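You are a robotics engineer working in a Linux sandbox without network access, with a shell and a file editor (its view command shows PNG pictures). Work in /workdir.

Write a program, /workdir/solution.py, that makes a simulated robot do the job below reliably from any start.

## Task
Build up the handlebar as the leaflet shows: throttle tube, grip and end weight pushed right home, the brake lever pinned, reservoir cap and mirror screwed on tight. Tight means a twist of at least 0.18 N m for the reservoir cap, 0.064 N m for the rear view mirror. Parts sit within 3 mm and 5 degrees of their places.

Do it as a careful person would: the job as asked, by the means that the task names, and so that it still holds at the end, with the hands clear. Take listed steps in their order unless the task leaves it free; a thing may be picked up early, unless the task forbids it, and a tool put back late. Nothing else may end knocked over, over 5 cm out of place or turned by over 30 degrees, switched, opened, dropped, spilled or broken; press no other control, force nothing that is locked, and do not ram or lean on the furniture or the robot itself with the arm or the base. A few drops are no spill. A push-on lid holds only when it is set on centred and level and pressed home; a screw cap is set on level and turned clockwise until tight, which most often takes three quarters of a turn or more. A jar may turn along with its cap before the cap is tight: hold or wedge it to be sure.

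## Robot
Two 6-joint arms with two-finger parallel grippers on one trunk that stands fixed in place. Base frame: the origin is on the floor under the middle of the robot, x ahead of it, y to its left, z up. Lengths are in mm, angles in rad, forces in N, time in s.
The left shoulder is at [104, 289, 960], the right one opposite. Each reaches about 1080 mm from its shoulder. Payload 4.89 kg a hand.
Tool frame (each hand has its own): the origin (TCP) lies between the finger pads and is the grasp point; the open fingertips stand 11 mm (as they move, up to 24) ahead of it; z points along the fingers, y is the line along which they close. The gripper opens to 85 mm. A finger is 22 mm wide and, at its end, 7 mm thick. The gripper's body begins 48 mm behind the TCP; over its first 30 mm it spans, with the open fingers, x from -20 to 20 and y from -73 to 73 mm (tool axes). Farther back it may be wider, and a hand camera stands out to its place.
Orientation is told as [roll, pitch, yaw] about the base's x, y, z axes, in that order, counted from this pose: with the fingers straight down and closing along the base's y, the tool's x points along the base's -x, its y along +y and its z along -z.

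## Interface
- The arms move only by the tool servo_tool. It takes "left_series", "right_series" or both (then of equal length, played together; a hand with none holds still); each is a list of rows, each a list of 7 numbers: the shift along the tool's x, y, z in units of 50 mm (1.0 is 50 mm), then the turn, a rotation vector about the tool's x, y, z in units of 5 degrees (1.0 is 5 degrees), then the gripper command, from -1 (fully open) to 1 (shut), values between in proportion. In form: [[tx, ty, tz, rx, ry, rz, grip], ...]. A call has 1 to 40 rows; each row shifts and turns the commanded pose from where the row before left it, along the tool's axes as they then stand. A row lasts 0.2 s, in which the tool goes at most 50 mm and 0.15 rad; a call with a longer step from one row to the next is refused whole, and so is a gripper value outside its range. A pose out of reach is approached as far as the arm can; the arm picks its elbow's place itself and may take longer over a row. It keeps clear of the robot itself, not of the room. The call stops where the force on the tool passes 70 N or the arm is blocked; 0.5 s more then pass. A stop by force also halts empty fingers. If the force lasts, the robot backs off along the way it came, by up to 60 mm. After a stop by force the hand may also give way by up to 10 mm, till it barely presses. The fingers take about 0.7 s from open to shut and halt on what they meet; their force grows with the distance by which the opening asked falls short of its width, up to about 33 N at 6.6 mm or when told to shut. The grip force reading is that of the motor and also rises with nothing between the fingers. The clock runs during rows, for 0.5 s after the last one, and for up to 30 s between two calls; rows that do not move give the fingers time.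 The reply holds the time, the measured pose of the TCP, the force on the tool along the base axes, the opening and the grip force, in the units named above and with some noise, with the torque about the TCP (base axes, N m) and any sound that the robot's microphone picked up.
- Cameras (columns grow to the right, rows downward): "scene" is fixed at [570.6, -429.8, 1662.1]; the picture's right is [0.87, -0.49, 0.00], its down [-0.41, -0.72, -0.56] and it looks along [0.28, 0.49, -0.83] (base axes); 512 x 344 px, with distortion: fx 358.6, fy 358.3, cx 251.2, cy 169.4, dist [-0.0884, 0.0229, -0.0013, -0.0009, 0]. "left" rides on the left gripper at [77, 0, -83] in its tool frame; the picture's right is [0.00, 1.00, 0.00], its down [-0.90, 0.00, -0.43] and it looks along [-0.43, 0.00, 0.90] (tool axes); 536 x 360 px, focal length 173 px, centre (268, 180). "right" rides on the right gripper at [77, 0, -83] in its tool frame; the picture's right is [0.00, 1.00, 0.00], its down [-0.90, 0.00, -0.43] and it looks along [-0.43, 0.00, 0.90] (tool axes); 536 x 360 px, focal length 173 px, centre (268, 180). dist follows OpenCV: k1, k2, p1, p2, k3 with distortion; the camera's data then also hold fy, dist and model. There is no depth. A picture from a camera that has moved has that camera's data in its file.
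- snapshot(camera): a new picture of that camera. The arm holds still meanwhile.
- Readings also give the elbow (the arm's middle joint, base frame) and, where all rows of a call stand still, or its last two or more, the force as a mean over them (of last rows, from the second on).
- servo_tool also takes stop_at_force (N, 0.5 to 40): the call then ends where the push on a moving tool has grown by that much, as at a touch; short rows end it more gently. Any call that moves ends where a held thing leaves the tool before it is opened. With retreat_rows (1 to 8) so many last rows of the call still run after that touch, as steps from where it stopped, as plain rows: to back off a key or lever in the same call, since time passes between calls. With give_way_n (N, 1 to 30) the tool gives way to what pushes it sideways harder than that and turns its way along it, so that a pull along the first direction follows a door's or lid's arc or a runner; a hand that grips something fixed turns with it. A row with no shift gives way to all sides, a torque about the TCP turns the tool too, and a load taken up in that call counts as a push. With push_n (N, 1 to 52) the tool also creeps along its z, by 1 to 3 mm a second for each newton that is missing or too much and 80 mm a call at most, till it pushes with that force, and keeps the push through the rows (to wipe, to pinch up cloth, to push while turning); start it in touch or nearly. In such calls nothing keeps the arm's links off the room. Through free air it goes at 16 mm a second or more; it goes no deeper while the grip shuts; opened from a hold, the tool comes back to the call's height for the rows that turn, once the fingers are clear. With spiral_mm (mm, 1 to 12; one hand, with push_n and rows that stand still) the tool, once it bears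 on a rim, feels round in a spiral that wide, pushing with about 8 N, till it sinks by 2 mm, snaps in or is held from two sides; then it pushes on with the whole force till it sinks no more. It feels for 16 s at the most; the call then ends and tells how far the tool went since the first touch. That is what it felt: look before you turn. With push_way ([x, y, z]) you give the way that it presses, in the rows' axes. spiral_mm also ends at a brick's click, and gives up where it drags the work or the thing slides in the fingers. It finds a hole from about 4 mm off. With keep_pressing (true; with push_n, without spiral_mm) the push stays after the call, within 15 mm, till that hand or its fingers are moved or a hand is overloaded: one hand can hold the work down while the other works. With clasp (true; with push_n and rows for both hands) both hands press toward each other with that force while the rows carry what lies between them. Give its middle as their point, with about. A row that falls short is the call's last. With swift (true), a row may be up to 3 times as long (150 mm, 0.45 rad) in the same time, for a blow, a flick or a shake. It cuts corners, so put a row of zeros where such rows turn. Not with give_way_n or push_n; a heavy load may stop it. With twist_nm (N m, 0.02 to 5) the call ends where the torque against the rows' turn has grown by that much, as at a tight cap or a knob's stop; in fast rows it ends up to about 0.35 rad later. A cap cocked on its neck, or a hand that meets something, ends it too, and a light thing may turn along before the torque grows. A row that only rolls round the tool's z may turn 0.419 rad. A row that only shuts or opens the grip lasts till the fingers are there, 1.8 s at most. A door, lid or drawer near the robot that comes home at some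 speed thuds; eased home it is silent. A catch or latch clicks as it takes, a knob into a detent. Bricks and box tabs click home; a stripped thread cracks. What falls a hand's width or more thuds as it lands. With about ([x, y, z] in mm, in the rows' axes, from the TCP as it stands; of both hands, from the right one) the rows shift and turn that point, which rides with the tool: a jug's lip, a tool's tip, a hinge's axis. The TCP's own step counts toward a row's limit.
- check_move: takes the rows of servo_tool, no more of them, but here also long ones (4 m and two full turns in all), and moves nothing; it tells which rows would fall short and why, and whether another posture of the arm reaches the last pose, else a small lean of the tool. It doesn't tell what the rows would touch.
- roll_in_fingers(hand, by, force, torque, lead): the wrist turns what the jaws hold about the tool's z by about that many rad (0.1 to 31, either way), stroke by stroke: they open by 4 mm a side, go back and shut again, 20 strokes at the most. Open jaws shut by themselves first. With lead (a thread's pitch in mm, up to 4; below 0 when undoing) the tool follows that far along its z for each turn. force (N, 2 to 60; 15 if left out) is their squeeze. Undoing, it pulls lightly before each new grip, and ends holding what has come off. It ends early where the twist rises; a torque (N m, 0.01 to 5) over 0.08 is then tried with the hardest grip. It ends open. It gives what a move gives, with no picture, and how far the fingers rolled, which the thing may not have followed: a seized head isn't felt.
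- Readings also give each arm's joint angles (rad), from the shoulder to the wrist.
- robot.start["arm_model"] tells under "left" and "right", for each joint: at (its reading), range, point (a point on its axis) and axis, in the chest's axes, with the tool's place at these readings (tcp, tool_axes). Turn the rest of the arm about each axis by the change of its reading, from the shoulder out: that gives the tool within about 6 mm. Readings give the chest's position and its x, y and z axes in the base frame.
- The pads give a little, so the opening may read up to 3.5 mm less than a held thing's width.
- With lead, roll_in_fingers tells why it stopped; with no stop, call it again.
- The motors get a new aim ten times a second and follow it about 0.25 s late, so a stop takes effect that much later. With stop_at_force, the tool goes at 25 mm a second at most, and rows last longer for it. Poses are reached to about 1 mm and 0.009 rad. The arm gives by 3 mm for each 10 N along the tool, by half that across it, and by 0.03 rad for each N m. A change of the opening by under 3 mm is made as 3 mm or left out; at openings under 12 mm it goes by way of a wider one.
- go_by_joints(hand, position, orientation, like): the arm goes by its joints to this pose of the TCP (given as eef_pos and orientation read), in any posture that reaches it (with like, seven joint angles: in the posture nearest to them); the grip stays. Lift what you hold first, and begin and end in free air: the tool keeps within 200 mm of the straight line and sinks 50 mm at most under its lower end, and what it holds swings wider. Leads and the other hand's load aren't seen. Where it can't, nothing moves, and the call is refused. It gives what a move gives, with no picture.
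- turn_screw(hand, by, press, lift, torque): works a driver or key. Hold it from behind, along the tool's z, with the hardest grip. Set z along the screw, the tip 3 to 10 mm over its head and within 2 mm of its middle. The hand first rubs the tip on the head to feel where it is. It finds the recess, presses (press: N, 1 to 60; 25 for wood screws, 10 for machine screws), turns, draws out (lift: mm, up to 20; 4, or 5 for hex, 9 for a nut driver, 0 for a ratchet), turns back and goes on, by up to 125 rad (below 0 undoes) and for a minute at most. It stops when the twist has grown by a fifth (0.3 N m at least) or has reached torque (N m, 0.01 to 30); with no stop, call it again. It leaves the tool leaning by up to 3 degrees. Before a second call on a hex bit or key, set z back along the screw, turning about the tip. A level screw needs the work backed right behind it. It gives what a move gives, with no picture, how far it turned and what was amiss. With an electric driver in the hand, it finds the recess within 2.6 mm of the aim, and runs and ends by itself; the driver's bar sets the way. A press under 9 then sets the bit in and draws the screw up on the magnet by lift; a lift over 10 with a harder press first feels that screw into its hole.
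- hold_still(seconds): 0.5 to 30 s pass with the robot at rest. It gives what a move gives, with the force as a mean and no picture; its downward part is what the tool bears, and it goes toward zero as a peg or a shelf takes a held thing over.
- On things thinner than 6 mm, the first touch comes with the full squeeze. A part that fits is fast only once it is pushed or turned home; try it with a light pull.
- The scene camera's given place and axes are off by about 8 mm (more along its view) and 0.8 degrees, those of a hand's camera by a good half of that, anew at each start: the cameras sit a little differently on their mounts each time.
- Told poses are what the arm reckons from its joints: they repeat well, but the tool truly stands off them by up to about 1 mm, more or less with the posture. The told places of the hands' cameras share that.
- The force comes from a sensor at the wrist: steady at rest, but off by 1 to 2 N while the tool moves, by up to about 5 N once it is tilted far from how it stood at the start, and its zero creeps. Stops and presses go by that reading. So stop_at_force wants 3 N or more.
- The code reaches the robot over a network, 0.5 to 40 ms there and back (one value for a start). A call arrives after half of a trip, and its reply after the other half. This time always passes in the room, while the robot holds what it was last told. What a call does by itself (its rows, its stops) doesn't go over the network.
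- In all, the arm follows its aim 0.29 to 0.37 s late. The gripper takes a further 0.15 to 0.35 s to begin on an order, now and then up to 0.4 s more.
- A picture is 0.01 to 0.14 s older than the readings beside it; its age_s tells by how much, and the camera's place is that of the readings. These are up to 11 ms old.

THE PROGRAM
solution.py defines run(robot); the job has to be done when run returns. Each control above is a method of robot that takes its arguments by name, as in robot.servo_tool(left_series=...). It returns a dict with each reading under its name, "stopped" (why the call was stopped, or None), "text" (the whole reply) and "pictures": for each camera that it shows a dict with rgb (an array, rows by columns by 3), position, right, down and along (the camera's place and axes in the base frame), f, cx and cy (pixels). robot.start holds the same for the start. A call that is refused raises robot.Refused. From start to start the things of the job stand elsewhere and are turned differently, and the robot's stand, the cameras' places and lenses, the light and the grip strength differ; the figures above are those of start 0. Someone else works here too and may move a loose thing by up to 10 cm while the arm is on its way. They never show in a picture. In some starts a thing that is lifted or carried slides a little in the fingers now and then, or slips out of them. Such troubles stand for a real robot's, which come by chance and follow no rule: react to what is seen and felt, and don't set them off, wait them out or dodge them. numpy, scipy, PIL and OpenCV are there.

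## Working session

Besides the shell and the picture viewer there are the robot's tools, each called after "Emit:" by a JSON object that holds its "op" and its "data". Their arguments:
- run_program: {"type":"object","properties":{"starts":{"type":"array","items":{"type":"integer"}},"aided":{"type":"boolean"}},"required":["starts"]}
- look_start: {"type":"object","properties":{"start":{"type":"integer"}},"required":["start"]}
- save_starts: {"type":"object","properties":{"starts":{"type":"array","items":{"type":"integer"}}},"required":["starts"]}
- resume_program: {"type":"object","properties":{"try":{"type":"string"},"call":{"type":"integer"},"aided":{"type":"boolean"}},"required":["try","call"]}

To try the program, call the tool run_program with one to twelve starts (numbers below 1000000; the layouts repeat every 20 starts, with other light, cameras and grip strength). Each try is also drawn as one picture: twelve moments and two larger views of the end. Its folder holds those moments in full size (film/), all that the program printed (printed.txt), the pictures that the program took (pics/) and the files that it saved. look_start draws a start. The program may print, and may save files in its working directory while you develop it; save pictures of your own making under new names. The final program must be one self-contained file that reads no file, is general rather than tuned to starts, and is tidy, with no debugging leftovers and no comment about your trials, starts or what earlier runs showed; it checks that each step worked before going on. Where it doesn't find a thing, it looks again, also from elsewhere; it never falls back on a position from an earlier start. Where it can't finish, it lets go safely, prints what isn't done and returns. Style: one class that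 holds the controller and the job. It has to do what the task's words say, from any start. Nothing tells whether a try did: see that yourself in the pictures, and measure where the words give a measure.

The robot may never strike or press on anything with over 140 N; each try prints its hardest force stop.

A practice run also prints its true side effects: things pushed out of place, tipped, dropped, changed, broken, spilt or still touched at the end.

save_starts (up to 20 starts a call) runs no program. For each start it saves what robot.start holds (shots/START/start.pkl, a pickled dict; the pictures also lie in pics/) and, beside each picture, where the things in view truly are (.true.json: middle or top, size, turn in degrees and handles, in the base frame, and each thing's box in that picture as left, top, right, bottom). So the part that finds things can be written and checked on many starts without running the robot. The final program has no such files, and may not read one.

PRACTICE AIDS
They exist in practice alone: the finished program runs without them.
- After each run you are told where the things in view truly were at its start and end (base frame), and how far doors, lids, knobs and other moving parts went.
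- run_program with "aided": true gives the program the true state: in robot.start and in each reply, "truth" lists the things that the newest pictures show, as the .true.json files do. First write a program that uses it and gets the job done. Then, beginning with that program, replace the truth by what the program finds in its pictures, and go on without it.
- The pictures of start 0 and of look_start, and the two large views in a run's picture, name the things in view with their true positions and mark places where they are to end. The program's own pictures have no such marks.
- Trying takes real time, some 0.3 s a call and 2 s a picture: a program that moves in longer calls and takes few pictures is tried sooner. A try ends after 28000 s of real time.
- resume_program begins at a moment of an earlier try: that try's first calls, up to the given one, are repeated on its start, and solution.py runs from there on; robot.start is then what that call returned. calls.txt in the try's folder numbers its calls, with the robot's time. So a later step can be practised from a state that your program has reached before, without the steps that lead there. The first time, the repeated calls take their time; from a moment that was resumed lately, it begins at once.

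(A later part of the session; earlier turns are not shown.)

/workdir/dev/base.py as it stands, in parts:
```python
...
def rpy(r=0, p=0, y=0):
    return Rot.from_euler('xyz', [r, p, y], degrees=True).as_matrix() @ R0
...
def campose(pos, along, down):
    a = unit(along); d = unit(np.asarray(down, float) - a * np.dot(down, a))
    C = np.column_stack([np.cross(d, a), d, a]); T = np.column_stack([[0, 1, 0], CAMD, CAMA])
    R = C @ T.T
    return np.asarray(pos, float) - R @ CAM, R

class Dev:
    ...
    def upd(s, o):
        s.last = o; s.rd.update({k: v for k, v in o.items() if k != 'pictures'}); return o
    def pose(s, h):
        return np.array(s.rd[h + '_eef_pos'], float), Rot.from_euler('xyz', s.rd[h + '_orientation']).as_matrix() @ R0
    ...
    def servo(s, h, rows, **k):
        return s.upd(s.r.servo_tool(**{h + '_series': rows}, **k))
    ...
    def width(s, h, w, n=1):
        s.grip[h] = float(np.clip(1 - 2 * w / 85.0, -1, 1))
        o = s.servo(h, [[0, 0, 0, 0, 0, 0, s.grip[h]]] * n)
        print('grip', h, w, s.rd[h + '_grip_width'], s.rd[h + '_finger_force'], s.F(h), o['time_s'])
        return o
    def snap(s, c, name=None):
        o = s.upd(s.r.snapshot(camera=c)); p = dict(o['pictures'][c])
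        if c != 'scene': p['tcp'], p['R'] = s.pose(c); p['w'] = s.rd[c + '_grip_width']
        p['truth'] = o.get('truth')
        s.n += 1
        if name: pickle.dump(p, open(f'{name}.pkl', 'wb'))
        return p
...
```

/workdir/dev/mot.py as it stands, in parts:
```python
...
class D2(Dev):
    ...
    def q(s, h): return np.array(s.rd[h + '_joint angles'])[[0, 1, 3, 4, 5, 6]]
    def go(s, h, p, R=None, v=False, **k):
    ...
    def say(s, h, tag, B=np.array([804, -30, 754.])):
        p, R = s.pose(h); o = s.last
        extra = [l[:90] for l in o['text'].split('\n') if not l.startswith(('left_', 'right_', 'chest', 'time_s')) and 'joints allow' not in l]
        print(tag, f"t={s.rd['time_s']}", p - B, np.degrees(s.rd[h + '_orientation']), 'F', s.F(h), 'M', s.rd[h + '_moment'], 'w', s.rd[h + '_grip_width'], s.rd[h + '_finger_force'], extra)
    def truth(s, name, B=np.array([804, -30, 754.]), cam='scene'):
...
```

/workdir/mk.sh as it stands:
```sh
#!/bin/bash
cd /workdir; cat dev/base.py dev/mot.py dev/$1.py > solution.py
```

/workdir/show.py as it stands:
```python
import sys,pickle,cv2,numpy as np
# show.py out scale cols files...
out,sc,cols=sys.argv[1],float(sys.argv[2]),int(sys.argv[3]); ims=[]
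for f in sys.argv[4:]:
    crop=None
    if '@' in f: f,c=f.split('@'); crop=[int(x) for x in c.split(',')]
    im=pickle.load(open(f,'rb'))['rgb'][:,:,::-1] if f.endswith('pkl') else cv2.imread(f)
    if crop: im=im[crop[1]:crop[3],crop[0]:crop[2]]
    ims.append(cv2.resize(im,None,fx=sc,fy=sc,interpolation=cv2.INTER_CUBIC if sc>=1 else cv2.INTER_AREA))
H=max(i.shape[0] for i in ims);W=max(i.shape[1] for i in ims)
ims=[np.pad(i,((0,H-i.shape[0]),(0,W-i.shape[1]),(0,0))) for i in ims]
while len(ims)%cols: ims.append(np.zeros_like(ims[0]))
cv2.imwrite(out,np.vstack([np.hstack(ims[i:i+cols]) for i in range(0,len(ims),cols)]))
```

Emit:
{"op": "resume_program", "data": {"try": "021_start9", "call": 272, "aided": true}}

```text
start 9: the program ran to its end; ended at 331 s after 22 calls; force stops 0; side effects: none; picture: runs/022_start9/film.png
truly, at the start (base frame, mm): throttle tube middle [709.0, -288.0, 782.0], turned -39.0 degrees; rubber grip middle [709.0, 200.0, 786.0], turned -119.0 degrees; bar end weight middle [689.0, -126.0, 776.0], turned -93.0 degrees; brake lever middle [911.0, -265.0, 770.0], turned -90.0 degrees; pivot pin middle [974.0, -115.0, 756.0], turned -118.0 degrees; rubber diaphragm middle [777.0, 249.0, 760.0], turned -164.0 degrees; diaphragm plate middle [813.0, 320.0, 759.0], turned 178.0 degrees; reservoir cap middle [869.0, 195.0, 763.0], turned -90.0 degrees; rear view mirror middle [929.0, 265.0, 835.0], turned -90.0 degrees
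truly, at the end (base frame, mm): rubber grip middle [805.0, -85.0, 833.0], turned 51.0 degrees; bar end weight middle [805.0, -144.0, 833.0], turned 90.0 degrees; brake lever middle [857.0, -49.0, 832.0], turned -90.0 degrees; pivot pin middle [845.0, 21.0, 839.0], turned -122.0 degrees; reservoir cap middle [848.0, 80.0, 873.0], turned 173.0 degrees; rear view mirror middle [929.0, 265.0, 835.0], turned -90.0 degrees; handlebar middle [820.0, -4.0, 812.0], turned -90.0 degrees; handlebar board middle [804.0, -30.0, 761.0], turned -90.0 degrees; handlebar leaflet middle [1142.0, 18.0, 873.0], turned -79.0 degrees
   TRUE reservoir cap [ 65. 225.   9.] -90.0 0 [ 0. 18.]
grip left 70 70.4 0.1 [ 0.1 -0.6  0. ] 284.2
   TRUE reservoir cap [ 65. 225.   9.] -90.0 0 [ 0. 18.]
grip left 0 49.9 38.6 [0.  0.2 0.3] 288.8
cap t=288.8 [ 64.5 225.1  24.3] [0.11 0.11 0.  ] F [0.  0.2 0.3] M [0.01, 0.0, 0.01] w 49.9 38.6 []
   TRUE reservoir cap [ 65. 226. 165.] -90.0 0 [156. 175.]
   TRUE reservoir cap [ 45. 111. 140.] -90.0 1 [130. 149.]
down t=297.1 [ 44.  109.9 137.1] [-0.11  0.17  0.11] F [ 0.  -1.   0.6] M [0.07, 0.04, 0.01] w 49.9 38.3 ['stopped in row 20 (left hand): the force on the tool changed by as much as was asked; the ']
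   TRUE reservoir cap [ 44. 110. 122.] -89.0 0 [112. 131.]
[0.25 1.01 0.7  1.7  1.57 0.25]
roll t=331.0 [ 44.1 110.1 134.5] [ -0.11  -0.29 -98.32] F [-0.1 -0.1  0.1] M [0.04, -0.03, 0.01] w 74.1 0.1 ['fingers rolled: 7.994', 'strokes: 4']
ft_finger_force: 0.1
left_joint angles: [0.25, 1.009, 0.0, 0.705, 1.712, 1.566, -1.466]
left_elbow: [407.0, 325.0, 1186.0]
right_eef_pos: [555.0, -331.5, 1052.9]
right_orientation: [0.003, 0.002, -0.002]
right_contact_force: [-0.2, -0.5, -0.2]
right_mean force: [0.35, 0.0, -0.05]
right_moment: [0.07, -0.02, 0.01]
right_grip_width: 0.0
right_finger_force: 31.6
right_joint angles: [-0.094, 0.007, 0.0, 1.794, 1.799, 1.567, -0.093]
right_elbow: [63.9, -413.0, 1385.1]
chest position: [-0.1, -0.1, 959.9]
chest axes: [[1.0, 0.0, 0.0], [0.0, 1.0, 0.0], [0.0, 0.0, 1.0]]
fingers rolled: 7.994
strokes: 4
   TRUE reservoir cap [ 44. 110. 119.] 173.0 0 [109. 128.]
   TRUE handlebar [16. 26. 58.] -90.0 0 [  0. 116.]
   TRUE handlebar board [0. 0. 7.] -90.0 0 [-14.  29.]
   TRUE handlebar leaflet [338.  48. 119.] -79.0 0 [-14. 251.]
```

```bash
cd /workdir; cat runs/022_start9/calls.txt | tail -22; python3 show.py v/a.png 1.3 2 runs/022_start9/c{1,3,4,50}.pkl; cat > dev/e20.py <<'EOF'
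def run(robot):
    d = D2(robot); B = np.array([804, -30, 754.]); h = 'left'; R = rpy()
    for i in range(3):
        o = d.upd(robot.roll_in_fingers(hand=h, by=8, force=25, torque=0.3, lead=2)); d.say(h, 'roll'); print(o['stopped']); d.truth('cap', cam='left'); d.snap(h, f'c5{i}')
        if o['stopped']: break
    print(d.q(h)); print({k: v for k, v in o.items() if k not in ('pictures', 'text', 'truth')})
    d.width(h, 0); d.say(h, 'shut')
    for i in range(4):
        d.servo(h, [[0, 0, 0, 0, 0, 0.4, 1]] * 3, twist_nm=0.3); d.say(h, 'tw'); d.truth('cap', cam='left')
    d.width(h, 70); d.truth('cap handlebar')
EOF
./mk.sh e20
```

```text
273 282.9 s servo_tool
274 282.9 s snapshot
275 284.2 s servo_tool
276 285.5 s servo_tool
277 285.6 s snapshot
278 286.7 s servo_tool
279 286.7 s snapshot
280 286.8 s snapshot
281 288.8 s servo_tool
282 290.3 s servo_tool
283 290.3 s snapshot
284 290.3 s snapshot
285 291.7 s servo_tool
286 292.6 s servo_tool
287 292.6 s snapshot
288 292.6 s snapshot
289 297.1 s servo_tool
290 297.1 s snapshot
291 297.2 s snapshot
292 331.0 s roll_in_fingers
293 331.0 s snapshot
294 331.1 s snapshot
```

View /workdir/v/a.png

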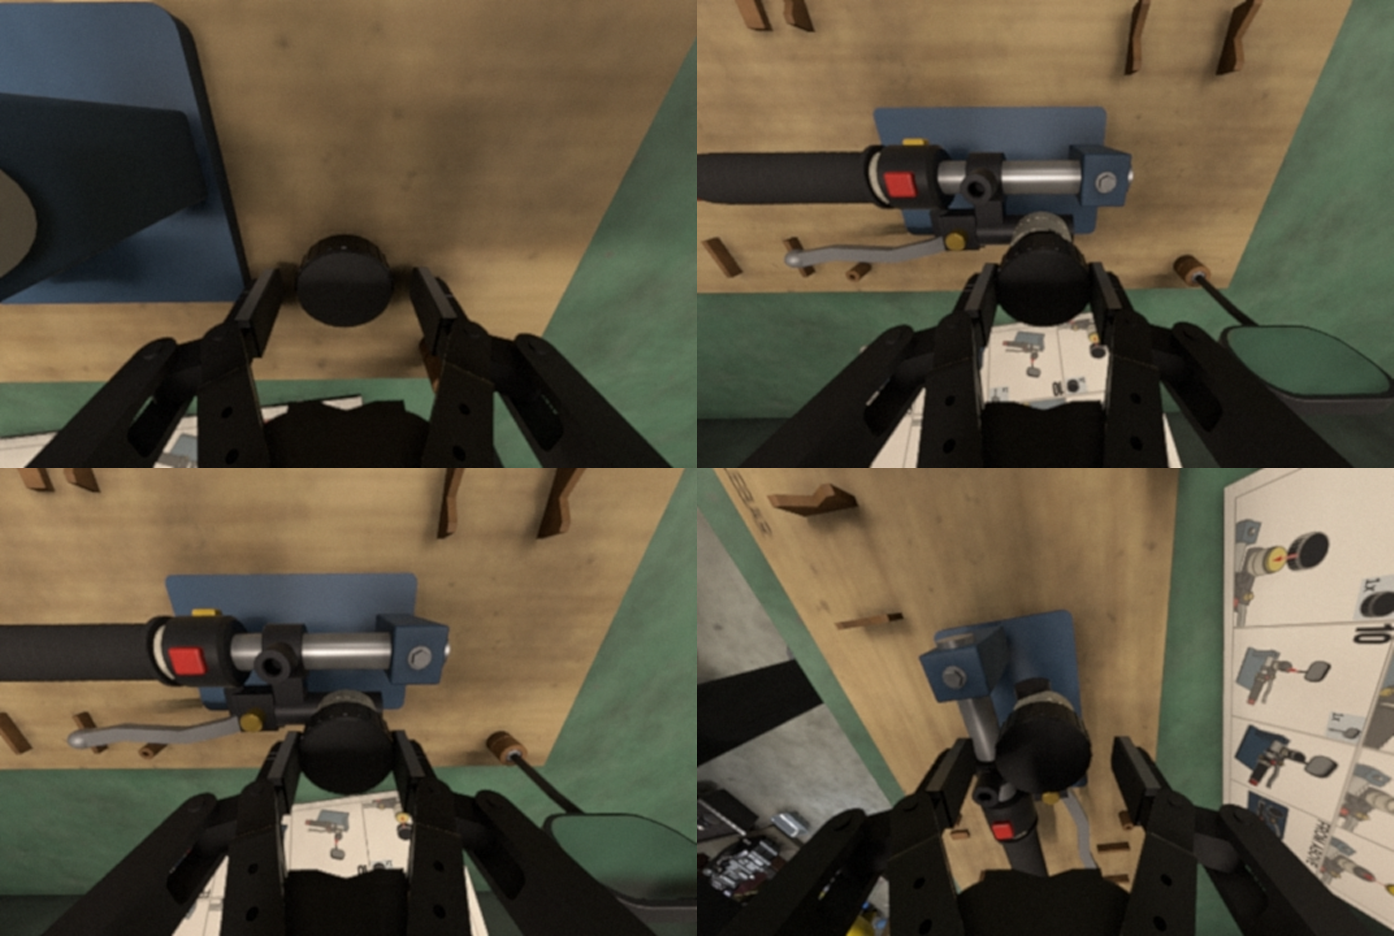

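Emit:
{"op": "resume_program", "data": {"try": "022_start9", "call": 292, "aided": true}}

```text
start 9: the program ran to its end; ended at 378 s after 14 calls; force stops 0; side effects: none; picture: runs/023_start9/film.png
truly, at the start (base frame, mm): throttle tube middle [709.0, -288.0, 782.0], turned -39.0 degrees; rubber grip middle [709.0, 200.0, 786.0], turned -119.0 degrees; bar end weight middle [689.0, -126.0, 776.0], turned -93.0 degrees; brake lever middle [911.0, -265.0, 770.0], turned -90.0 degrees; pivot pin middle [974.0, -115.0, 756.0], turned -118.0 degrees; rubber diaphragm middle [777.0, 249.0, 760.0], turned -164.0 degrees; diaphragm plate middle [813.0, 320.0, 759.0], turned 178.0 degrees; reservoir cap middle [869.0, 195.0, 763.0], turned -90.0 degrees; rear view mirror middle [929.0, 265.0, 835.0], turned -90.0 degrees
truly, at the end (base frame, mm): throttle tube middle [805.0, -82.0, 833.0], turned 159.0 degrees; rubber grip middle [805.0, -85.0, 833.0], turned 114.0 degrees; bar end weight middle [805.0, -144.0, 833.0], turned 90.0 degrees; brake lever middle [857.0, -49.0, 832.0], turned -90.0 degrees; pivot pin middle [845.0, 21.0, 839.0], turned -122.0 degrees; reservoir cap middle [848.0, 80.0, 871.0], turned -102.0 degrees; rear view mirror middle [929.0, 265.0, 835.0], turned -90.0 degrees; handlebar middle [820.0, -4.0, 812.0], turned -90.0 degrees; handlebar board middle [804.0, -30.0, 761.0], turned -90.0 degrees; handlebar leaflet middle [1142.0, 18.0, 873.0], turned -79.0 degrees
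0. 117.] -99.0 0 [107. 126.]
[ 0.25  1.01  0.71  1.72  1.57 -0.1 ]
{'stopped': 'the twist at the wrist rose to the torque asked for', 'time_s': 370.5, 'left_eef_pos': [847.9, 79.9, 886.8], 'left_orientation': [-0.003, -0.004, -0.347], 'left_contact_force': [0.4, 0.1, 0.0], 'left_mean force': [0.2, -0.08, -0.23], 'left_moment': [0.0, 0.03, 0.01], 'left_grip_width': 74.3, 'left_finger_force': 0.1, 'left_joint angles': [0.25, 1.007, 0.0, 0.714, 1.724, 1.567, -0.098], 'left_elbow': [405.8, 323.8, 1187.2], 'right_eef_pos': [554.7, -331.4, 1053.1], 'right_orientation': [0.003, 0.002, -0.002], 'right_contact_force': [0.1, 0.1, -0.3], 'right_mean force': [0.32, 0.01, 0.01], 'right_moment': [-0.02, 0.0, 0.0], 'right_grip_width': 0.0, 'right_finger_force': 30.8, 'right_joint angles': [-0.094, 0.007, 0.0, 1.794, 1.799, 1.567, -0.093], 'right_elbow': [64.1, -413.1, 1385.0], 'chest position': [-0.1, -0.1, 959.9], 'chest axes': [[1.0, 0.0, 0.0], [0.0, 1.0, 0.0], [0.0, 0.0, 1.0]], 'fingers rolled': 4.712, 'strokes': 4}
grip left 0 49.2 38.6 [ 1.4  2.4 -0.2] 372.7
shut t=372.7 [ 43.9 109.9 132.8] [  0.    -0.23 -19.94] F [ 1.4  2.4 -0.2] M [0.42, -0.01, 0.1] w 49.2 38.6 []
tw t=373.7 [ 43.8 110.  132.7] [  0.    -0.17 -21.37] F [ 1.3 -0.4  0. ] M [0.72, -0.31, -0.34] w 49.2 38.5 ['stopped in row 3 (left hand): the torque grew by the amount asked; the commanded pose is n']
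   TRUE reservoir cap [ 44. 110. 117.] -101.0 0 [107. 126.]
tw t=374.8 [ 43.8 109.9 132.6] [  0.06  -0.11 -22.12] F [-1.   1.6  1.3] M [-0.7, 0.22, -0.17] w 49.2 38.5 ['stopped in row 3 (left hand): the torque grew by the amount asked; the commanded pose is n']
   TRUE reservoir cap [ 44. 110. 117.] -101.0 0 [107. 126.]
tw t=375.9 [ 43.8 109.9 132.4] [  0.11  -0.11 -22.8 ] F [-0.2  1.6  0.8] M [-0.62, 0.33, -0.3] w 49.2 38.5 ['stopped in row 3 (left hand): the torque grew by the amount asked; the commanded pose is n']
   TRUE reservoir cap [ 44. 110. 117.] -102.0 0 [107. 126.]
tw t=376.9 [ 43.7 110.  132.1] [  0.    -0.11 -23.32] F [-0.3 -2.5  0.1] M [0.65, -0.3, -0.45] w 49.2 38.3 ['stopped in row 3 (left hand): the torque grew by the amount asked; the commanded pose is n']
   TRUE reservoir cap [ 44. 110. 117.] -102.0 0 [107. 126.]
grip left 70 70.4 0.1 [-0.1 -0.1  0. ] 378.4
   TRUE reservoir cap [ 44. 110. 117.] -102.0 0 [107. 126.]
   TRUE handlebar [16. 26. 58.] -90.0 0 [  0. 116.]
   TRUE handlebar board [0. 0. 7.] -90.0 0 [-14.  29.]
   TRUE handlebar leaflet [338.  48. 119.] -79.0 0 [-14. 251.]
```

```bash
cd /workdir; tail -14 runs/023_start9/calls.txt; cat m0.py; cat t8.py; cat > dev/e21.py <<'EOF'
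def run(robot):
    d = D2(robot); B = np.array([804, -30, 754.]); h = 'left'; R = rpy()
    d.go(h, B + [44, 110, 230], R); d.width(h, 85)
    d.go(h, B + [-20, 290, 230], R)
    p, Q = campose(B + [-20, 290, 130], [1, 0, -.35], [0, 0, -1]); print(p - B)
    for n, (p, Q) in enumerate([((-10, 290, 150), rpy(0, -60, 180)), ((10, 290, 60), rpy(0, -60, 180)), ((40, 290, 210), rpy(0, -20, 180))]):
        d.go(h, B + p, Q); d.say(h, 'v'); d.snap(h, f'm{n}')
    d.go(h, B + [40, 290, 230], rpy(0, 0, 90)); d.go(h, B + [125, 290, 230], rpy(0, 0, 90)); d.say(h, 'v'); d.snap(h, 'm3')
    d.go(h, B + [125, 290, 190], rpy(0, 0, 90)); d.say(h, 'v'); d.snap(h, 'm4'); print(d.q(h))
EOF
./mk.sh e21
```

```text
293 370.5 s roll_in_fingers
294 370.5 s snapshot
295 370.5 s snapshot
296 372.7 s servo_tool
297 373.7 s servo_tool
298 373.7 s snapshot
299 374.8 s servo_tool
300 374.8 s snapshot
301 375.9 s servo_tool
302 375.9 s snapshot
303 376.9 s servo_tool
304 376.9 s snapshot
305 378.4 s servo_tool
306 378.5 s snapshot
import os; os.environ['OMP_NUM_THREADS']='1'; os.environ['OPENBLAS_NUM_THREADS']='1'
exec(open('dev/base.py').read()); exec(open('dev/vis0.py').read())
cal=pickle.load(open('cal9.pkl','rb')); W={}
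for hand,names in [('right',['003_start9/top0','003_start9/top1','003_start9/leaf1']+['004_start9/'+n for n in 'h0 h1 h2 h3 h4 l0 l1 t0 w0'.split()]),('left',['004_start9/'+n for n in 'g0 d0 m0 h5 h6'.split()])]:
    for n in names:
        v=V(pickle.load(open(f'runs/{n}.pkl','rb')),'tcp'); v.tcp=v.tcp-cal[hand][6:9]; W[n.split('/')[1]]=v.set(cal[hand][:6])
def tri(**o):
    A=np.zeros((3,3));b=np.zeros(3);U={}
    for n,(u,w) in o.items():
        U[n]=np.array([u%965+.5,w%648+.5])/1.8-.5; d=W[n].ray(U[n]); M=np.eye(3)-np.outer(d,d); A+=M; b+=M@W[n].pos
    X=np.linalg.solve(A,b); return X,[np.linalg.norm(W[n].proj(X)-U[n]).round(1).item() for n in o]
for n in 'f0 f1 f2 w20 w40 w60 w85'.split():
    v=V(pickle.load(open(f'runs/005_start9/{n}.pkl','rb')),'tcp'); v.tcp=v.tcp-cal['right'][6:9]; W[n]=v.set(cal['right'][:6])
def box(lo,hi,n=12):
    o=[]
    for ax in range(3):
        for i in (0,1):
            for j in (0,1):
                a=np.array(lo,float); b=a.copy(); b[ax]=hi[ax]
                for k,m in zip([(ax+1)%3,(ax+2)%3],(i,j)):
                    if m: a[k]=b[k]=hi[k]
                o.append(seg(a,b,n)[0])
    return np.vstack(o)
exec(open('m0.py').read())
def ortho(v,z,x0,x1,y0,y1,sc,gain=1.0,grid=10):
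    ys=np.arange(y0,y1,1/sc); xs=np.arange(x0,x1,1/sc)
    P=np.stack([*np.meshgrid(xs,ys,indexing='ij'),np.full((len(xs),len(ys)),z)],-1)
    uv=v.proj(P).astype(np.float32); im=cv2.remap(v.raw,uv[...,0],uv[...,1],cv2.INTER_CUBIC)[:,:,::-1]
    im=(255*(im/255.)**gain).astype(np.uint8).copy()
    for x in range(int(np.ceil(x0/grid))*grid,x1,grid):
        for y in range(int(np.ceil(y0/grid))*grid,y1,grid): cv2.circle(im,(int((y-y0)*sc),int((x-x0)*sc)),1,(0,255,0),-1)
        cv2.putText(im,str(x),(0,int((x-x0)*sc)+4),0,.4,(0,255,255))
    for y in range(int(np.ceil(y0/grid))*grid,y1,grid): cv2.putText(im,str(y),(int((y-y0)*sc)-12,10),0,.4,(0,255,255))
    return im
if __name__=='__main__':
    tile([ortho(W[n],20,70,145,-330,-140,8) for n in ['l0','l1']],1)
    print({n:v.pos for n,v in W.items()})
```

```bash
cd /workdir; cat > dev/e21.py <<'EOF'
def run(robot):
    d = D2(robot); B = np.array([804, -30, 754.]); h = 'left'; R = rpy()
    d.go(h, B + [44, 110, 230], R); d.width(h, 85)
    d.go(h, B + [20, 290, 230], R)
    for n, (p, Q) in enumerate([((85, 290, 170), rpy(0, -45, 0)), ((80, 290, 80), rpy(0, -40, 0)), ((70, 290, 200), rpy(0, 0, 0)), ((125, 290, 200), rpy(0, 0, 0))]):
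        d.go(h, B + p, Q); d.say(h, 'v'); d.snap(h, f'm{n}')
    d.go(h, B + [125, 290, 200], rpy(0, 0, 90)); d.say(h, 'v'); d.snap(h, 'm4')
    d.go(h, B + [125, 290, 160], rpy(0, 0, 90)); d.say(h, 'v'); d.snap(h, 'm5'); print(d.q(h))
EOF
./mk.sh e21
```

```text
(no output)
```

Emit:
{"op": "resume_program", "data": {"try": "023_start9", "call": 305, "aided": true}}

```text
start 9: the program ran to its end; ended at 393 s after 15 calls; force stops 0; side effects: none; picture: runs/024_start9/film.png
truly, at the start (base frame, mm): throttle tube middle [709.0, -288.0, 782.0], turned -39.0 degrees; rubber grip middle [709.0, 200.0, 786.0], turned -119.0 degrees; bar end weight middle [689.0, -126.0, 776.0], turned -93.0 degrees; brake lever middle [911.0, -265.0, 770.0], turned -90.0 degrees; pivot pin middle [974.0, -115.0, 756.0], turned -118.0 degrees; rubber diaphragm middle [777.0, 249.0, 760.0], turned -164.0 degrees; diaphragm plate middle [813.0, 320.0, 759.0], turned 178.0 degrees; reservoir cap middle [869.0, 195.0, 763.0], turned -90.0 degrees; rear view mirror middle [929.0, 265.0, 835.0], turned -90.0 degrees
truly, at the end (base frame, mm): rubber grip middle [805.0, -85.0, 833.0], turned 114.0 degrees; bar end weight middle [805.0, -144.0, 833.0], turned 90.0 degrees; brake lever middle [857.0, -49.0, 832.0], turned -90.0 degrees; pivot pin middle [845.0, 21.0, 839.0], turned -122.0 degrees; reservoir cap middle [848.0, 80.0, 871.0], turned -102.0 degrees; rear view mirror middle [929.0, 265.0, 835.0], turned -90.0 degrees; handlebar middle [820.0, -4.0, 812.0], turned -90.0 degrees; handlebar leaflet middle [1142.0, 18.0, 873.0], turned -79.0 degrees; handlebar board middle [804.0, -30.0, 761.0], turned -90.0 degrees
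grip left 85 85.1 0.1 [ 0.  -0.2 -0.2] 381.2
v t=384.8 [ 85.  289.6 169.7] [  0.11 -44.58  -0.52] F [ 0.9 -0.1 -0.5] M [-0.06, 0.04, 0.09] w 85.1 0.1 []
v t=386.0 [ 80.4 290.3  80.4] [  0.17 -40.28  -0.17] F [ 0.9 -0.1 -0.2] M [-0.05, 0.08, 0.07] w 85.1 0.1 []
v t=387.9 [ 69.9 290.5 198.9] [-0.11  0.11  0.4 ] F [ 0.2  0.  -0.4] M [0.01, 0.02, -0.01] w 85.1 0.0 []
v t=389.1 [125.2 289.9 200.9] [-0.11  0.17 -0.11] F [-0.3  0.1 -0.1] M [-0.02, -0.06, 0.01] w 85.1 0.0 []
v t=392.2 [125.2 290.  199.7] [ 0.   -0.11 90.13] F [-0.3  0.4 -0.3] M [-0.03, -0.06, 0.0] w 85.1 0.1 []
v t=393.3 [125.  290.2 159.8] [ 0.   -0.11 90.01] F [-0.1  0.2 -0.1] M [-0.01, -0.03, 0.01] w 85.1 0.1 []
[0.03 1.11 0.43 1.55 1.57 1.6 ]
```

```bash
cd /workdir; python3 show.py v/a.png 1.5 2 runs/024_start9/m{0,1,2,3,4,5}.pkl; tail -3 runs/024_start9/calls.txt
```

```text
318 392.2 s snapshot
319 393.3 s servo_tool
320 393.4 s snapshot
```

View /workdir/v/a.png

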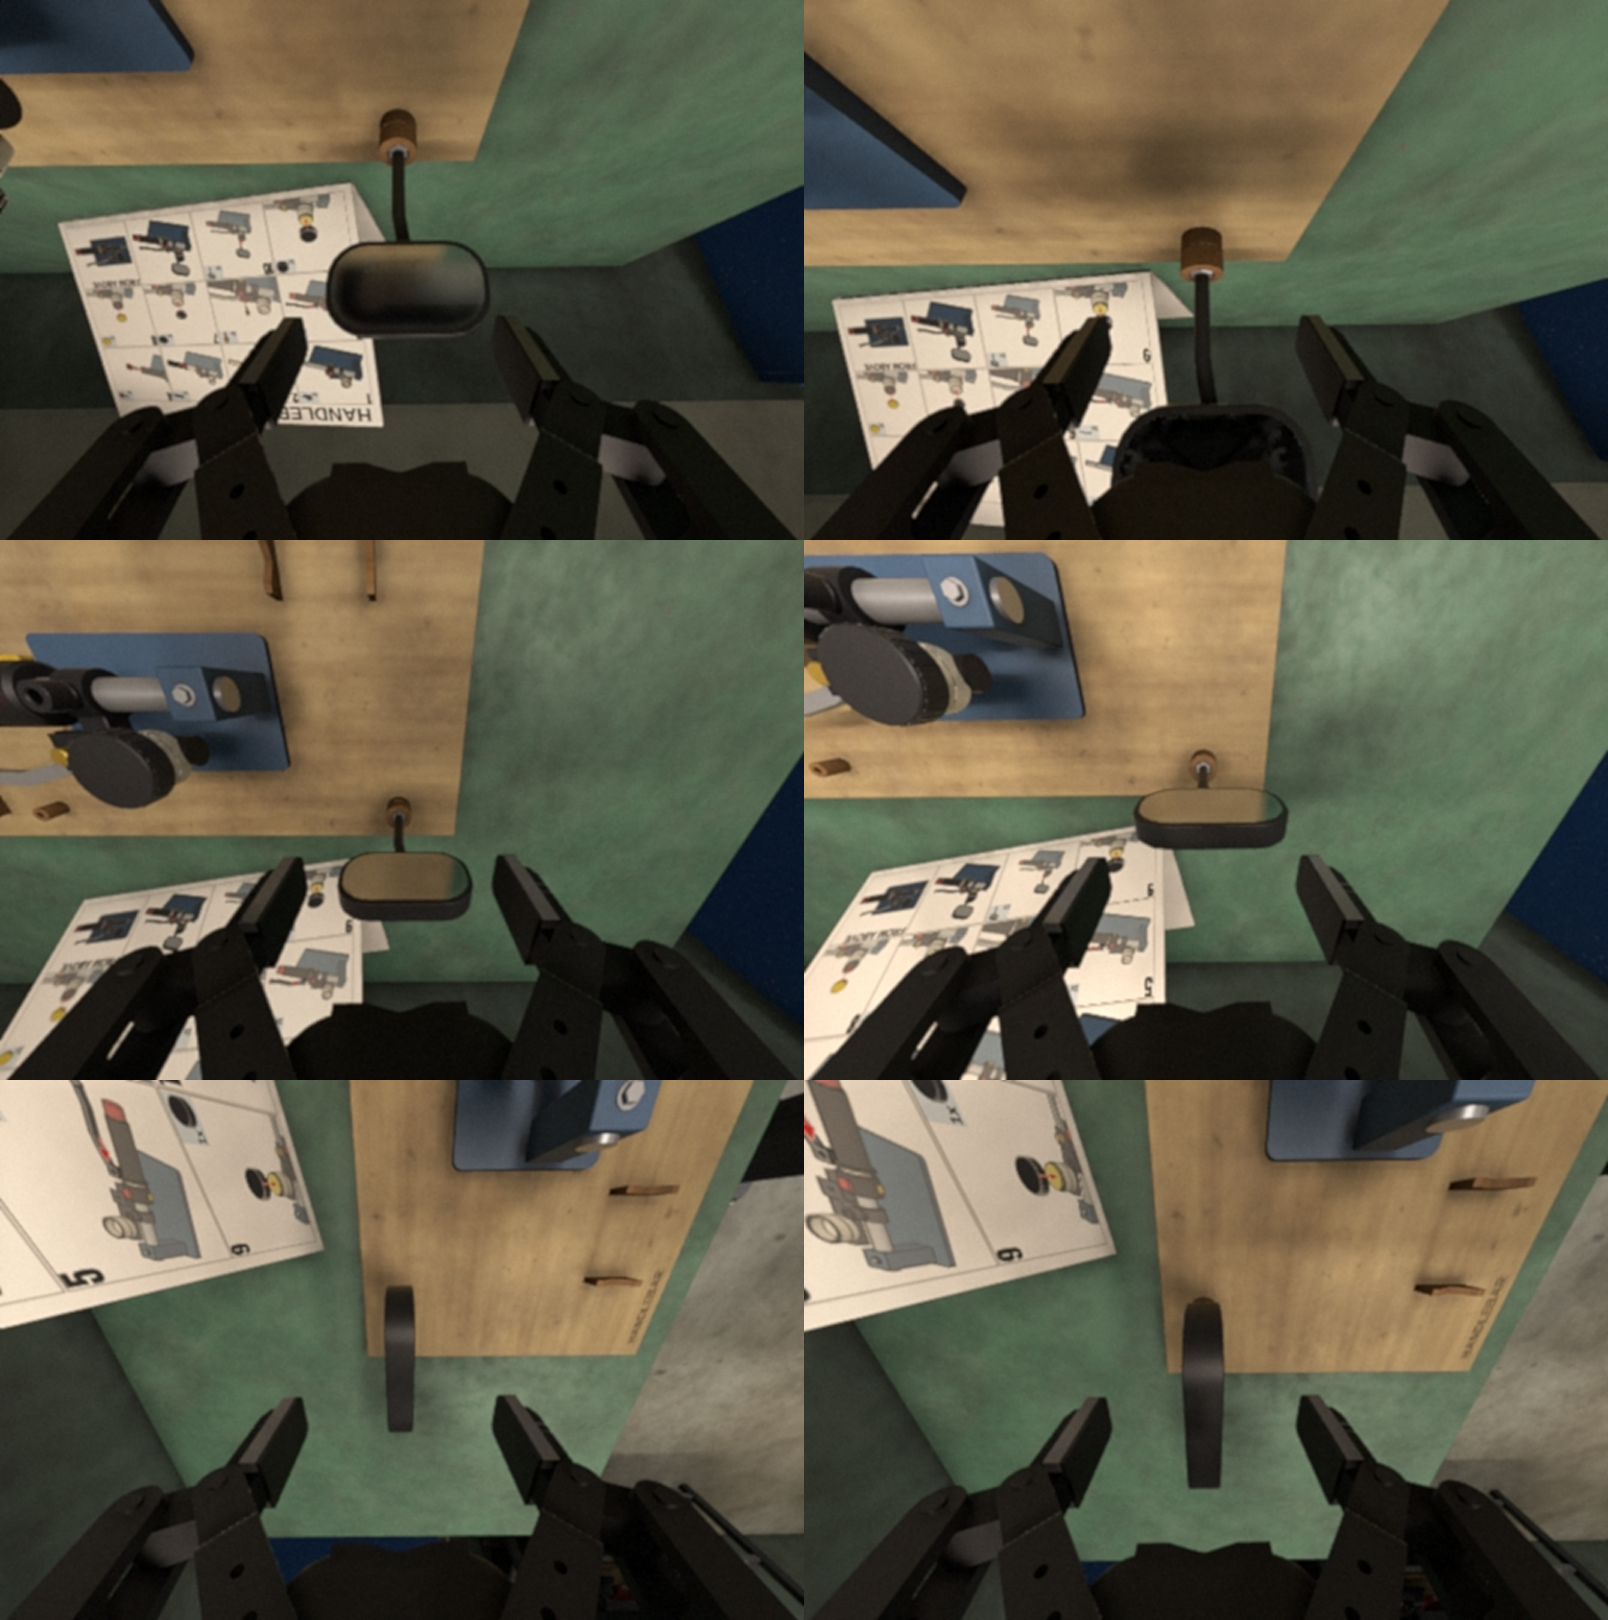

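```bash
cd /workdir; cat > dev/e22.py <<'EOF'
def run(robot):
    d = D2(robot); B = np.array([804, -30, 754.]); h = 'left'; R = rpy(0, 0, 90)
    d.width(h, 40); d.go(h, B + [125, 290, 140], R); d.snap(h, 'n0'); d.width(h, 0); d.say(h, 'grip'); d.truth('mirror', cam='left')
    d.go(h, B + [125, 290, 185], R, step=10); d.say(h, 'up'); d.truth('mirror', cam='left'); d.snap(h, 'n1')
    d.go(h, B + [125, 290, 285], R); d.go(h, B + [0, 74, 285], R); d.truth('mirror', cam='left'); d.snap(h, 'n2')
    d.go(h, B + [0.4, 74, 260], R); d.truth('mirror', cam='left'); d.snap(h, 'n3'); d.snap('scene', 's3')
    d.go(h, B + [0.4, 74, 220], R, step=1, stop_at_force=3); d.say(h, 'down'); d.truth('mirror', cam='left'); d.snap(h, 'n4'); print(d.q(h))
    for i in range(8):
        o = d.servo(h, [[0, 0, 0, 0, 0, 1.5, 1]] * 4, push_n=4, twist_nm=0.12); d.say(h, 'turn'); d.truth('mirror', cam='left'); print(d.q(h)[5])
        if o['stopped']: break
EOF
./mk.sh e22
```

```text
(no output)
```

Emit:
{"op": "resume_program", "data": {"try": "024_start9", "call": 319, "aided": true}}

```text
start 9: the program ran to its end; ended at 419 s after 35 calls; force stops 0; side effects: bar mirror is still touched; picture: runs/025_start9/film.png
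truly, at the start (base frame, mm): throttle tube middle [709.0, -288.0, 782.0], turned -39.0 degrees; rubber grip middle [709.0, 200.0, 786.0], turned -119.0 degrees; bar end weight middle [689.0, -126.0, 776.0], turned -93.0 degrees; brake lever middle [911.0, -265.0, 770.0], turned -90.0 degrees; pivot pin middle [974.0, -115.0, 756.0], turned -118.0 degrees; rubber diaphragm middle [777.0, 249.0, 760.0], turned -164.0 degrees; diaphragm plate middle [813.0, 320.0, 759.0], turned 178.0 degrees; reservoir cap middle [869.0, 195.0, 763.0], turned -90.0 degrees; rear view mirror middle [929.0, 265.0, 835.0], turned -90.0 degrees
truly, at the end (base frame, mm): throttle tube middle [805.0, -82.0, 833.0], turned 157.0 degrees; rubber grip middle [805.0, -85.0, 833.0], turned 126.0 degrees; bar end weight middle [805.0, -144.0, 833.0], turned 90.0 degrees; brake lever middle [856.0, -49.0, 832.0], turned -90.0 degrees; pivot pin middle [844.0, 21.0, 839.0], turned -122.0 degrees; reservoir cap middle [848.0, 80.0, 871.0], turned -102.0 degrees; rear view mirror middle [800.0, 42.0, 940.0], turned 30.0 degrees; handlebar middle [819.0, -4.0, 812.0], turned -90.0 degrees; handlebar board middle [804.0, -30.0, 761.0], turned -90.0 degrees; handlebar leaflet middle [1142.0, 18.0, 873.0], turned -79.0 degrees
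grip left 40 40.0 0.0 [0.  0.3 0.2] 394.9
grip left 0 16.1 38.9 [0.3 0.1 0.3] 397.3
grip t=397.3 [124.7 290.1 139.4] [ 0.   -0.11 90.01] F [0.3 0.1 0.3] M [0.02, 0.01, 0.0] w 16.1 38.9 []
   TRUE rear view mirror [125. 295.  81.] -90.0 0 [  1. 162.]
up t=399.1 [125.3 289.8 184.9] [ 0.   -0.11 90.01] F [-0.1  0.2 -2.2] M [-0.01, -0.03, 0.01] w 16.1 38.5 []
   TRUE rear view mirror [126. 295. 127.] -90.0 0 [ 46. 208.]
   TRUE rear view mirror [  0.  79. 227.] -90.0 0 [146. 307.]
   TRUE rear view mirror [  0.  78. 202.] -90.0 0 [122. 283.]
down t=406.5 [  0.   73.3 250.1] [ 0.   -0.29 89.9 ] F [ 0.1  0.3 -0.9] M [0.04, 0.0, 0.01] w 16.1 39.1 ['stopped in row 13 (left hand): the force on the tool changed by as much as was asked; the ']
   TRUE rear view mirror [  0.  78. 192.] -90.0 0 [112. 273.]
[0.31 0.9  0.62 1.51 1.58 1.88]
turn t=408.1 [  0.4  74.3 244.2] [ 0.    0.   59.99] F [ 0.8  2.5 -0.6] M [0.23, -0.01, 0.01] w 16.1 38.8 []
   TRUE rear view mirror [  3.  79. 186.] -120.0 0 [106. 267.]
1.353
turn t=409.6 [  0.6  74.  244.1] [ 0.    0.   29.79] F [3.5 2.7 1.4] M [0.07, 0.03, 0.03] w 16.1 39.2 []
   TRUE rear view mirror [  5.  77. 186.] -150.0 0 [106. 267.]
0.827
turn t=411.1 [  0.9  73.9 244. ] [ 0.    0.   -0.11] F [4.3 0.4 2.8] M [0.02, 0.11, 0.02] w 16.1 38.5 []
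   TRUE rear view mirror [  5.  74. 186.] 180.0 0 [106. 267.]
0.305
turn t=412.7 [  0.8  73.5 243.9] [ -0.11   0.   -30.19] F [3.7 0.2 1.2] M [0.07, 0.03, 0.02] w 16.1 38.7 []
   TRUE rear view mirror [  4.  72. 186.] 150.0 0 [106. 267.]
-0.22
turn t=414.2 [  0.4  73.1 243.8] [ -0.11   0.   -59.99] F [0.2 1.1 2.9] M [0.06, 0.07, 0.01] w 16.1 38.6 []
   TRUE rear view mirror [  3.  70. 186.] 120.0 0 [105. 266.]
-0.74
turn t=415.8 [  0.   73.1 243.7] [ -0.11   0.   -90.18] F [ 0.9 -3.   2.6] M [0.07, 0.06, 0.02] w 16.1 38.2 []
   TRUE rear view mirror [  0.  69. 186.] 90.0 0 [105. 266.]
-1.267
turn t=417.3 [ -0.3  73.1 243.6] [  -0.11    0.   -120.38] F [-0.1 -0.4  2.9] M [0.01, 0.02, 0.03] w 16.1 38.8 []
   TRUE rear view mirror [ -2.  70. 186.] 60.0 0 [105. 266.]
-1.794
turn t=418.9 [ -0.4  73.4 243.5] [  -0.11   -0.11 -150.06] F [-3.4  0.3  0.7] M [0.03, -0.04, 0.04] w 16.1 38.4 []
   TRUE rear view mirror [ -4.  72. 186.] 30.0 0 [105. 266.]
-2.313
```

```bash
cd /workdir; tail -4 runs/025_start9/calls.txt; python3 show.py v/a.png 1.5 2 runs/025_start9/n{1,2,3,4}.pkl;  cat > dev/e23.py <<'EOF'
def run(robot):
    d = D2(robot); B = np.array([804, -30, 754.]); h = 'left'
    for k in range(8):
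        p, R = d.pose(h); d.width(h, 40); d.truth('mirror', cam='left')
        d.go(h, p + [0, 0, 55], R); d.servo(h, [[0, 0, 0, 0, 0, -4.5, d.grip[h]]] * 8); R = d.pose(h)[1]; d.go(h, [B[0], B[1] + 74, p[2]], R); d.width(h, 0); d.say(h, 'regrip')
        for i in range(3):
            o = d.servo(h, [[0, 0, 0, 0, 0, 1.5, 1]] * 8, twist_nm=0.12); d.say(h, 'turn'); d.truth('mirror', cam='left')
            if o['stopped']: break
        if o['stopped']: break
    for i in range(3):
        o = d.servo(h, [[0, 0, 0, 0, 0, .2, 1]] * 8, twist_nm=0.05); d.say(h, 'more'); d.truth('mirror', cam='left')
    p, R = d.pose(h); d.width(h, 40); d.go(h, p + [0, 0, 55], R); d.truth('mirror handlebar')
EOF
./mk.sh e23
```

```text
351 417.3 s servo_tool
352 417.4 s snapshot
353 418.9 s servo_tool
354 418.9 s snapshot
```

View /workdir/v/a.png

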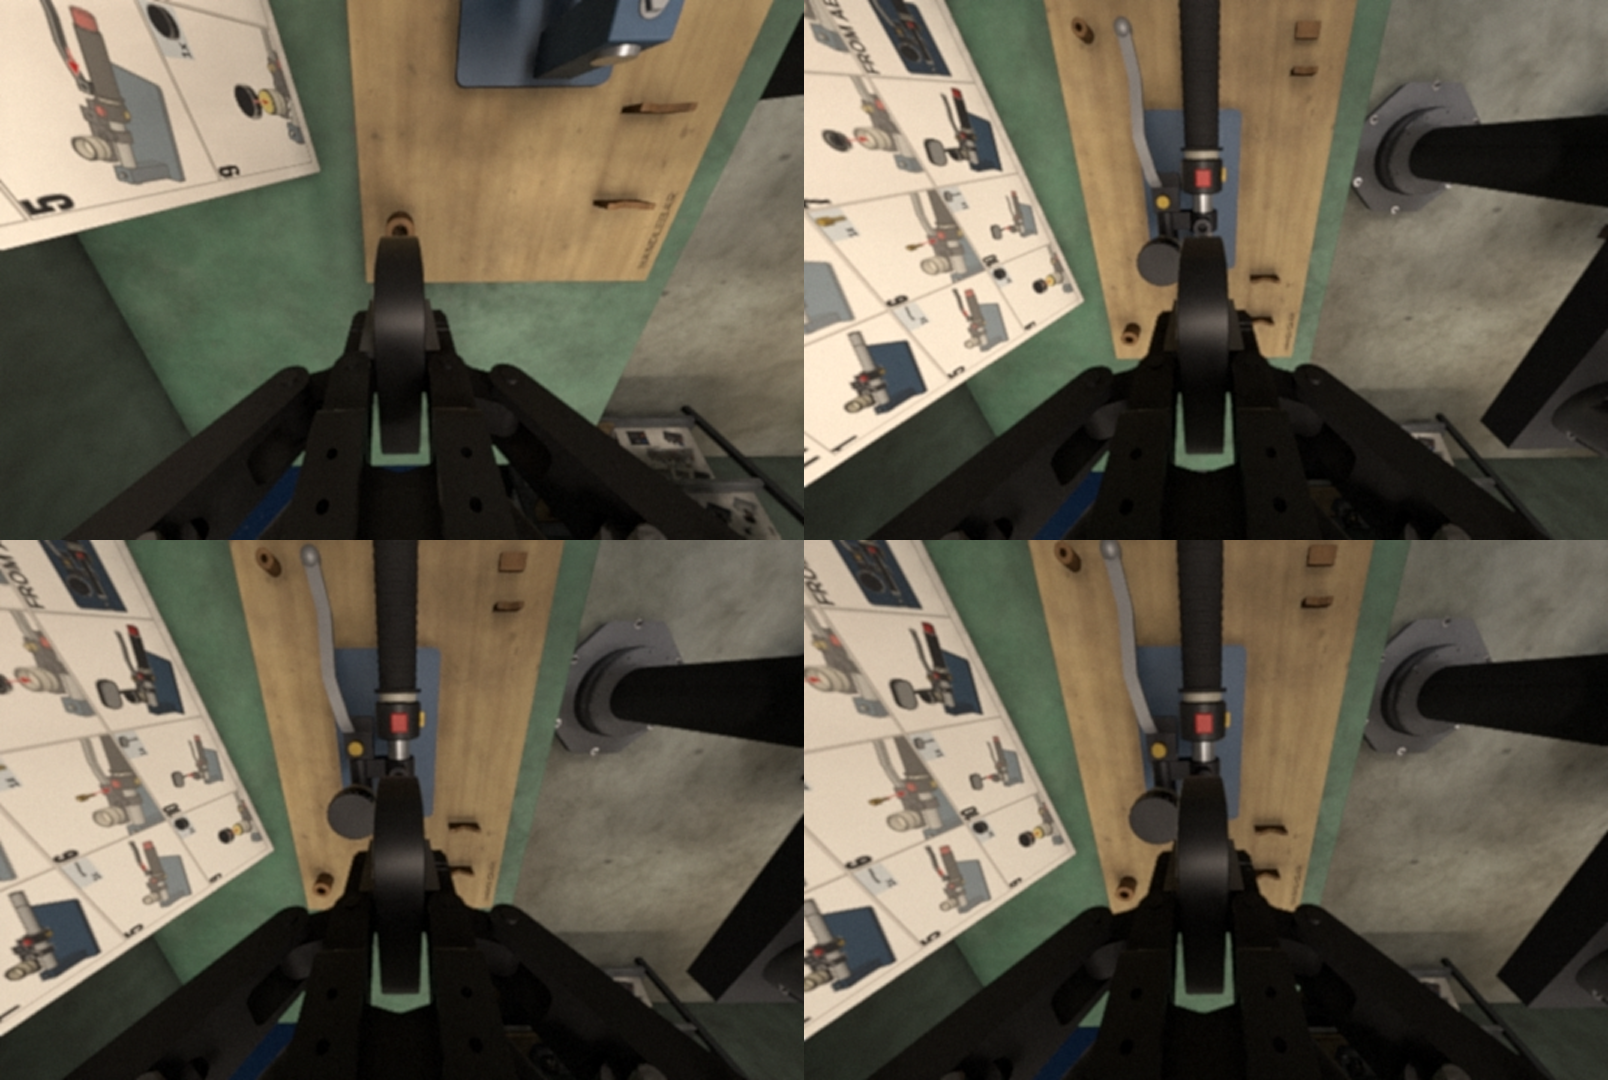

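Emit:
{"op": "resume_program", "data": {"try": "025_start9", "call": 353, "aided": true}}

```text
start 9: the program ran to its end; ended at 499 s after 69 calls; force stops 0; side effects: none; picture: runs/026_start9/film.png
truly, at the start (base frame, mm): throttle tube middle [709.0, -288.0, 782.0], turned -39.0 degrees; rubber grip middle [709.0, 200.0, 786.0], turned -119.0 degrees; bar end weight middle [689.0, -126.0, 776.0], turned -93.0 degrees; brake lever middle [911.0, -265.0, 770.0], turned -90.0 degrees; pivot pin middle [974.0, -115.0, 756.0], turned -118.0 degrees; rubber diaphragm middle [777.0, 249.0, 760.0], turned -164.0 degrees; diaphragm plate middle [813.0, 320.0, 759.0], turned 178.0 degrees; reservoir cap middle [869.0, 195.0, 763.0], turned -90.0 degrees; rear view mirror middle [929.0, 265.0, 835.0], turned -90.0 degrees
truly, at the end (base frame, mm): rubber grip middle [805.0, -85.0, 833.0], turned 130.0 degrees; bar end weight middle [805.0, -144.0, 833.0], turned 90.0 degrees; brake lever middle [856.0, -49.0, 832.0], turned -90.0 degrees; pivot pin middle [844.0, 21.0, 839.0], turned -122.0 degrees; reservoir cap middle [848.0, 81.0, 871.0], turned -102.0 degrees; rear view mirror middle [806.0, 49.0, 937.0], turned -113.0 degrees; handlebar middle [819.0, -4.0, 812.0], turned -90.0 degrees; handlebar board middle [804.0, -30.0, 761.0], turned -90.0 degrees; handlebar leaflet middle [1142.0, 18.0, 873.0], turned -79.0 degrees
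.03, -0.01] w 16.1 38.7 []
turn t=475.6 [ -0.4  74.1 240.4] [ -0.11   0.23 -30.02] F [0.  0.5 0.6] M [-0.04, -0.03, 0.03] w 16.1 38.4 []
   TRUE rear view mirror [  4.  72. 184.] 150.0 0 [103. 264.]
turn t=477.9 [  0.   74.1 240.3] [ -0.11   0.11 -90.01] F [ 0.8 -0.5  0.2] M [0.27, -0.03, 0.02] w 16.1 39.4 []
   TRUE rear view mirror [  0.  69. 183.] 90.0 0 [103. 264.]
turn t=480.2 [  0.3  73.9 240. ] [  -0.06    0.11 -150.11] F [ 0.4 -0.3  0.4] M [0.0, -0.02, 0.03] w 16.1 39.4 []
   TRUE rear view mirror [ -4.  72. 183.] 30.0 0 [103. 264.]
grip left 40 40.0 0.0 [0.3 0.1 0.4] 481.6
   TRUE rear view mirror [ -4.  72. 183.] 30.0 0 [103. 264.]
grip left 0 16.1 38.6 [-0.1  0.2  0.6] 487.7
regrip t=487.7 [  0.4  73.8 240.2] [ 0.23  0.   30.02] F [-0.1  0.2  0.6] M [-0.02, -0.02, 0.02] w 16.1 38.6 []
turn t=490.0 [  0.4  73.4 240. ] [  0.11   0.11 -29.79] F [-0.2  0.   0.5] M [-0.02, -0.01, 0.03] w 16.1 38.9 []
   TRUE rear view mirror [ -4.  77. 183.] -30.0 0 [102. 263.]
turn t=492.4 [  0.1  73.3 239.7] [  0.11   0.   -90.3 ] F [-3.3 -2.   0.4] M [-0.03, -0.02, 0.06] w 16.1 39.1 []
   TRUE rear view mirror [  0.  79. 183.] -90.0 0 [102. 263.]
turn t=494.0 [  0.3  74.7 239.6] [   0.     -0.11 -113.79] F [0.4 2.6 0. ] M [-0.09, 0.01, 0.01] w 16.1 38.7 ['stopped in row 6 (left hand): the torque grew by the amount asked; the commanded pose is n']
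   TRUE rear view mirror [  2.  79. 183.] -113.0 0 [102. 263.]
more t=494.8 [  0.3  74.7 239.6] [   0.     -0.11 -114.02] F [0.  1.2 0.2] M [-0.02, 0.0, 0.1] w 16.1 38.9 ['stopped in row 2 (left hand): the torque grew by the amount asked; the commanded pose is n']
   TRUE rear view mirror [  2.  79. 183.] -113.0 0 [102. 263.]
more t=495.7 [  0.3  74.7 239.6] [   0.     -0.11 -113.9 ] F [0.2 0.4 0.4] M [-0.01, 0.02, 0.09] w 16.1 38.9 ['stopped in row 2 (left hand): the torque grew by the amount asked; the commanded pose is n']
   TRUE rear view mirror [  2.  79. 183.] -113.0 0 [102. 263.]
more t=496.7 [  0.3  74.7 239.6] [   0.     -0.11 -113.9 ] F [-0.1  0.2  0.3] M [0.0, -0.04, 0.04] w 16.1 38.8 ['stopped in row 2 (left hand): the torque grew by the amount asked; the commanded pose is n']
   TRUE rear view mirror [  2.  79. 183.] -113.0 0 [102. 263.]
grip left 40 40.5 0.1 [0.  0.1 0.5] 498.1
   TRUE rear view mirror [  2.  79. 183.] -113.0 0 [102. 263.]
   TRUE handlebar [15. 26. 58.] -90.0 0 [  0. 116.]
   TRUE handlebar board [0. 0. 7.] -90.0 0 [-14.  29.]
   TRUE handlebar leaflet [338.  48. 119.] -79.0 0 [-14. 251.]
```

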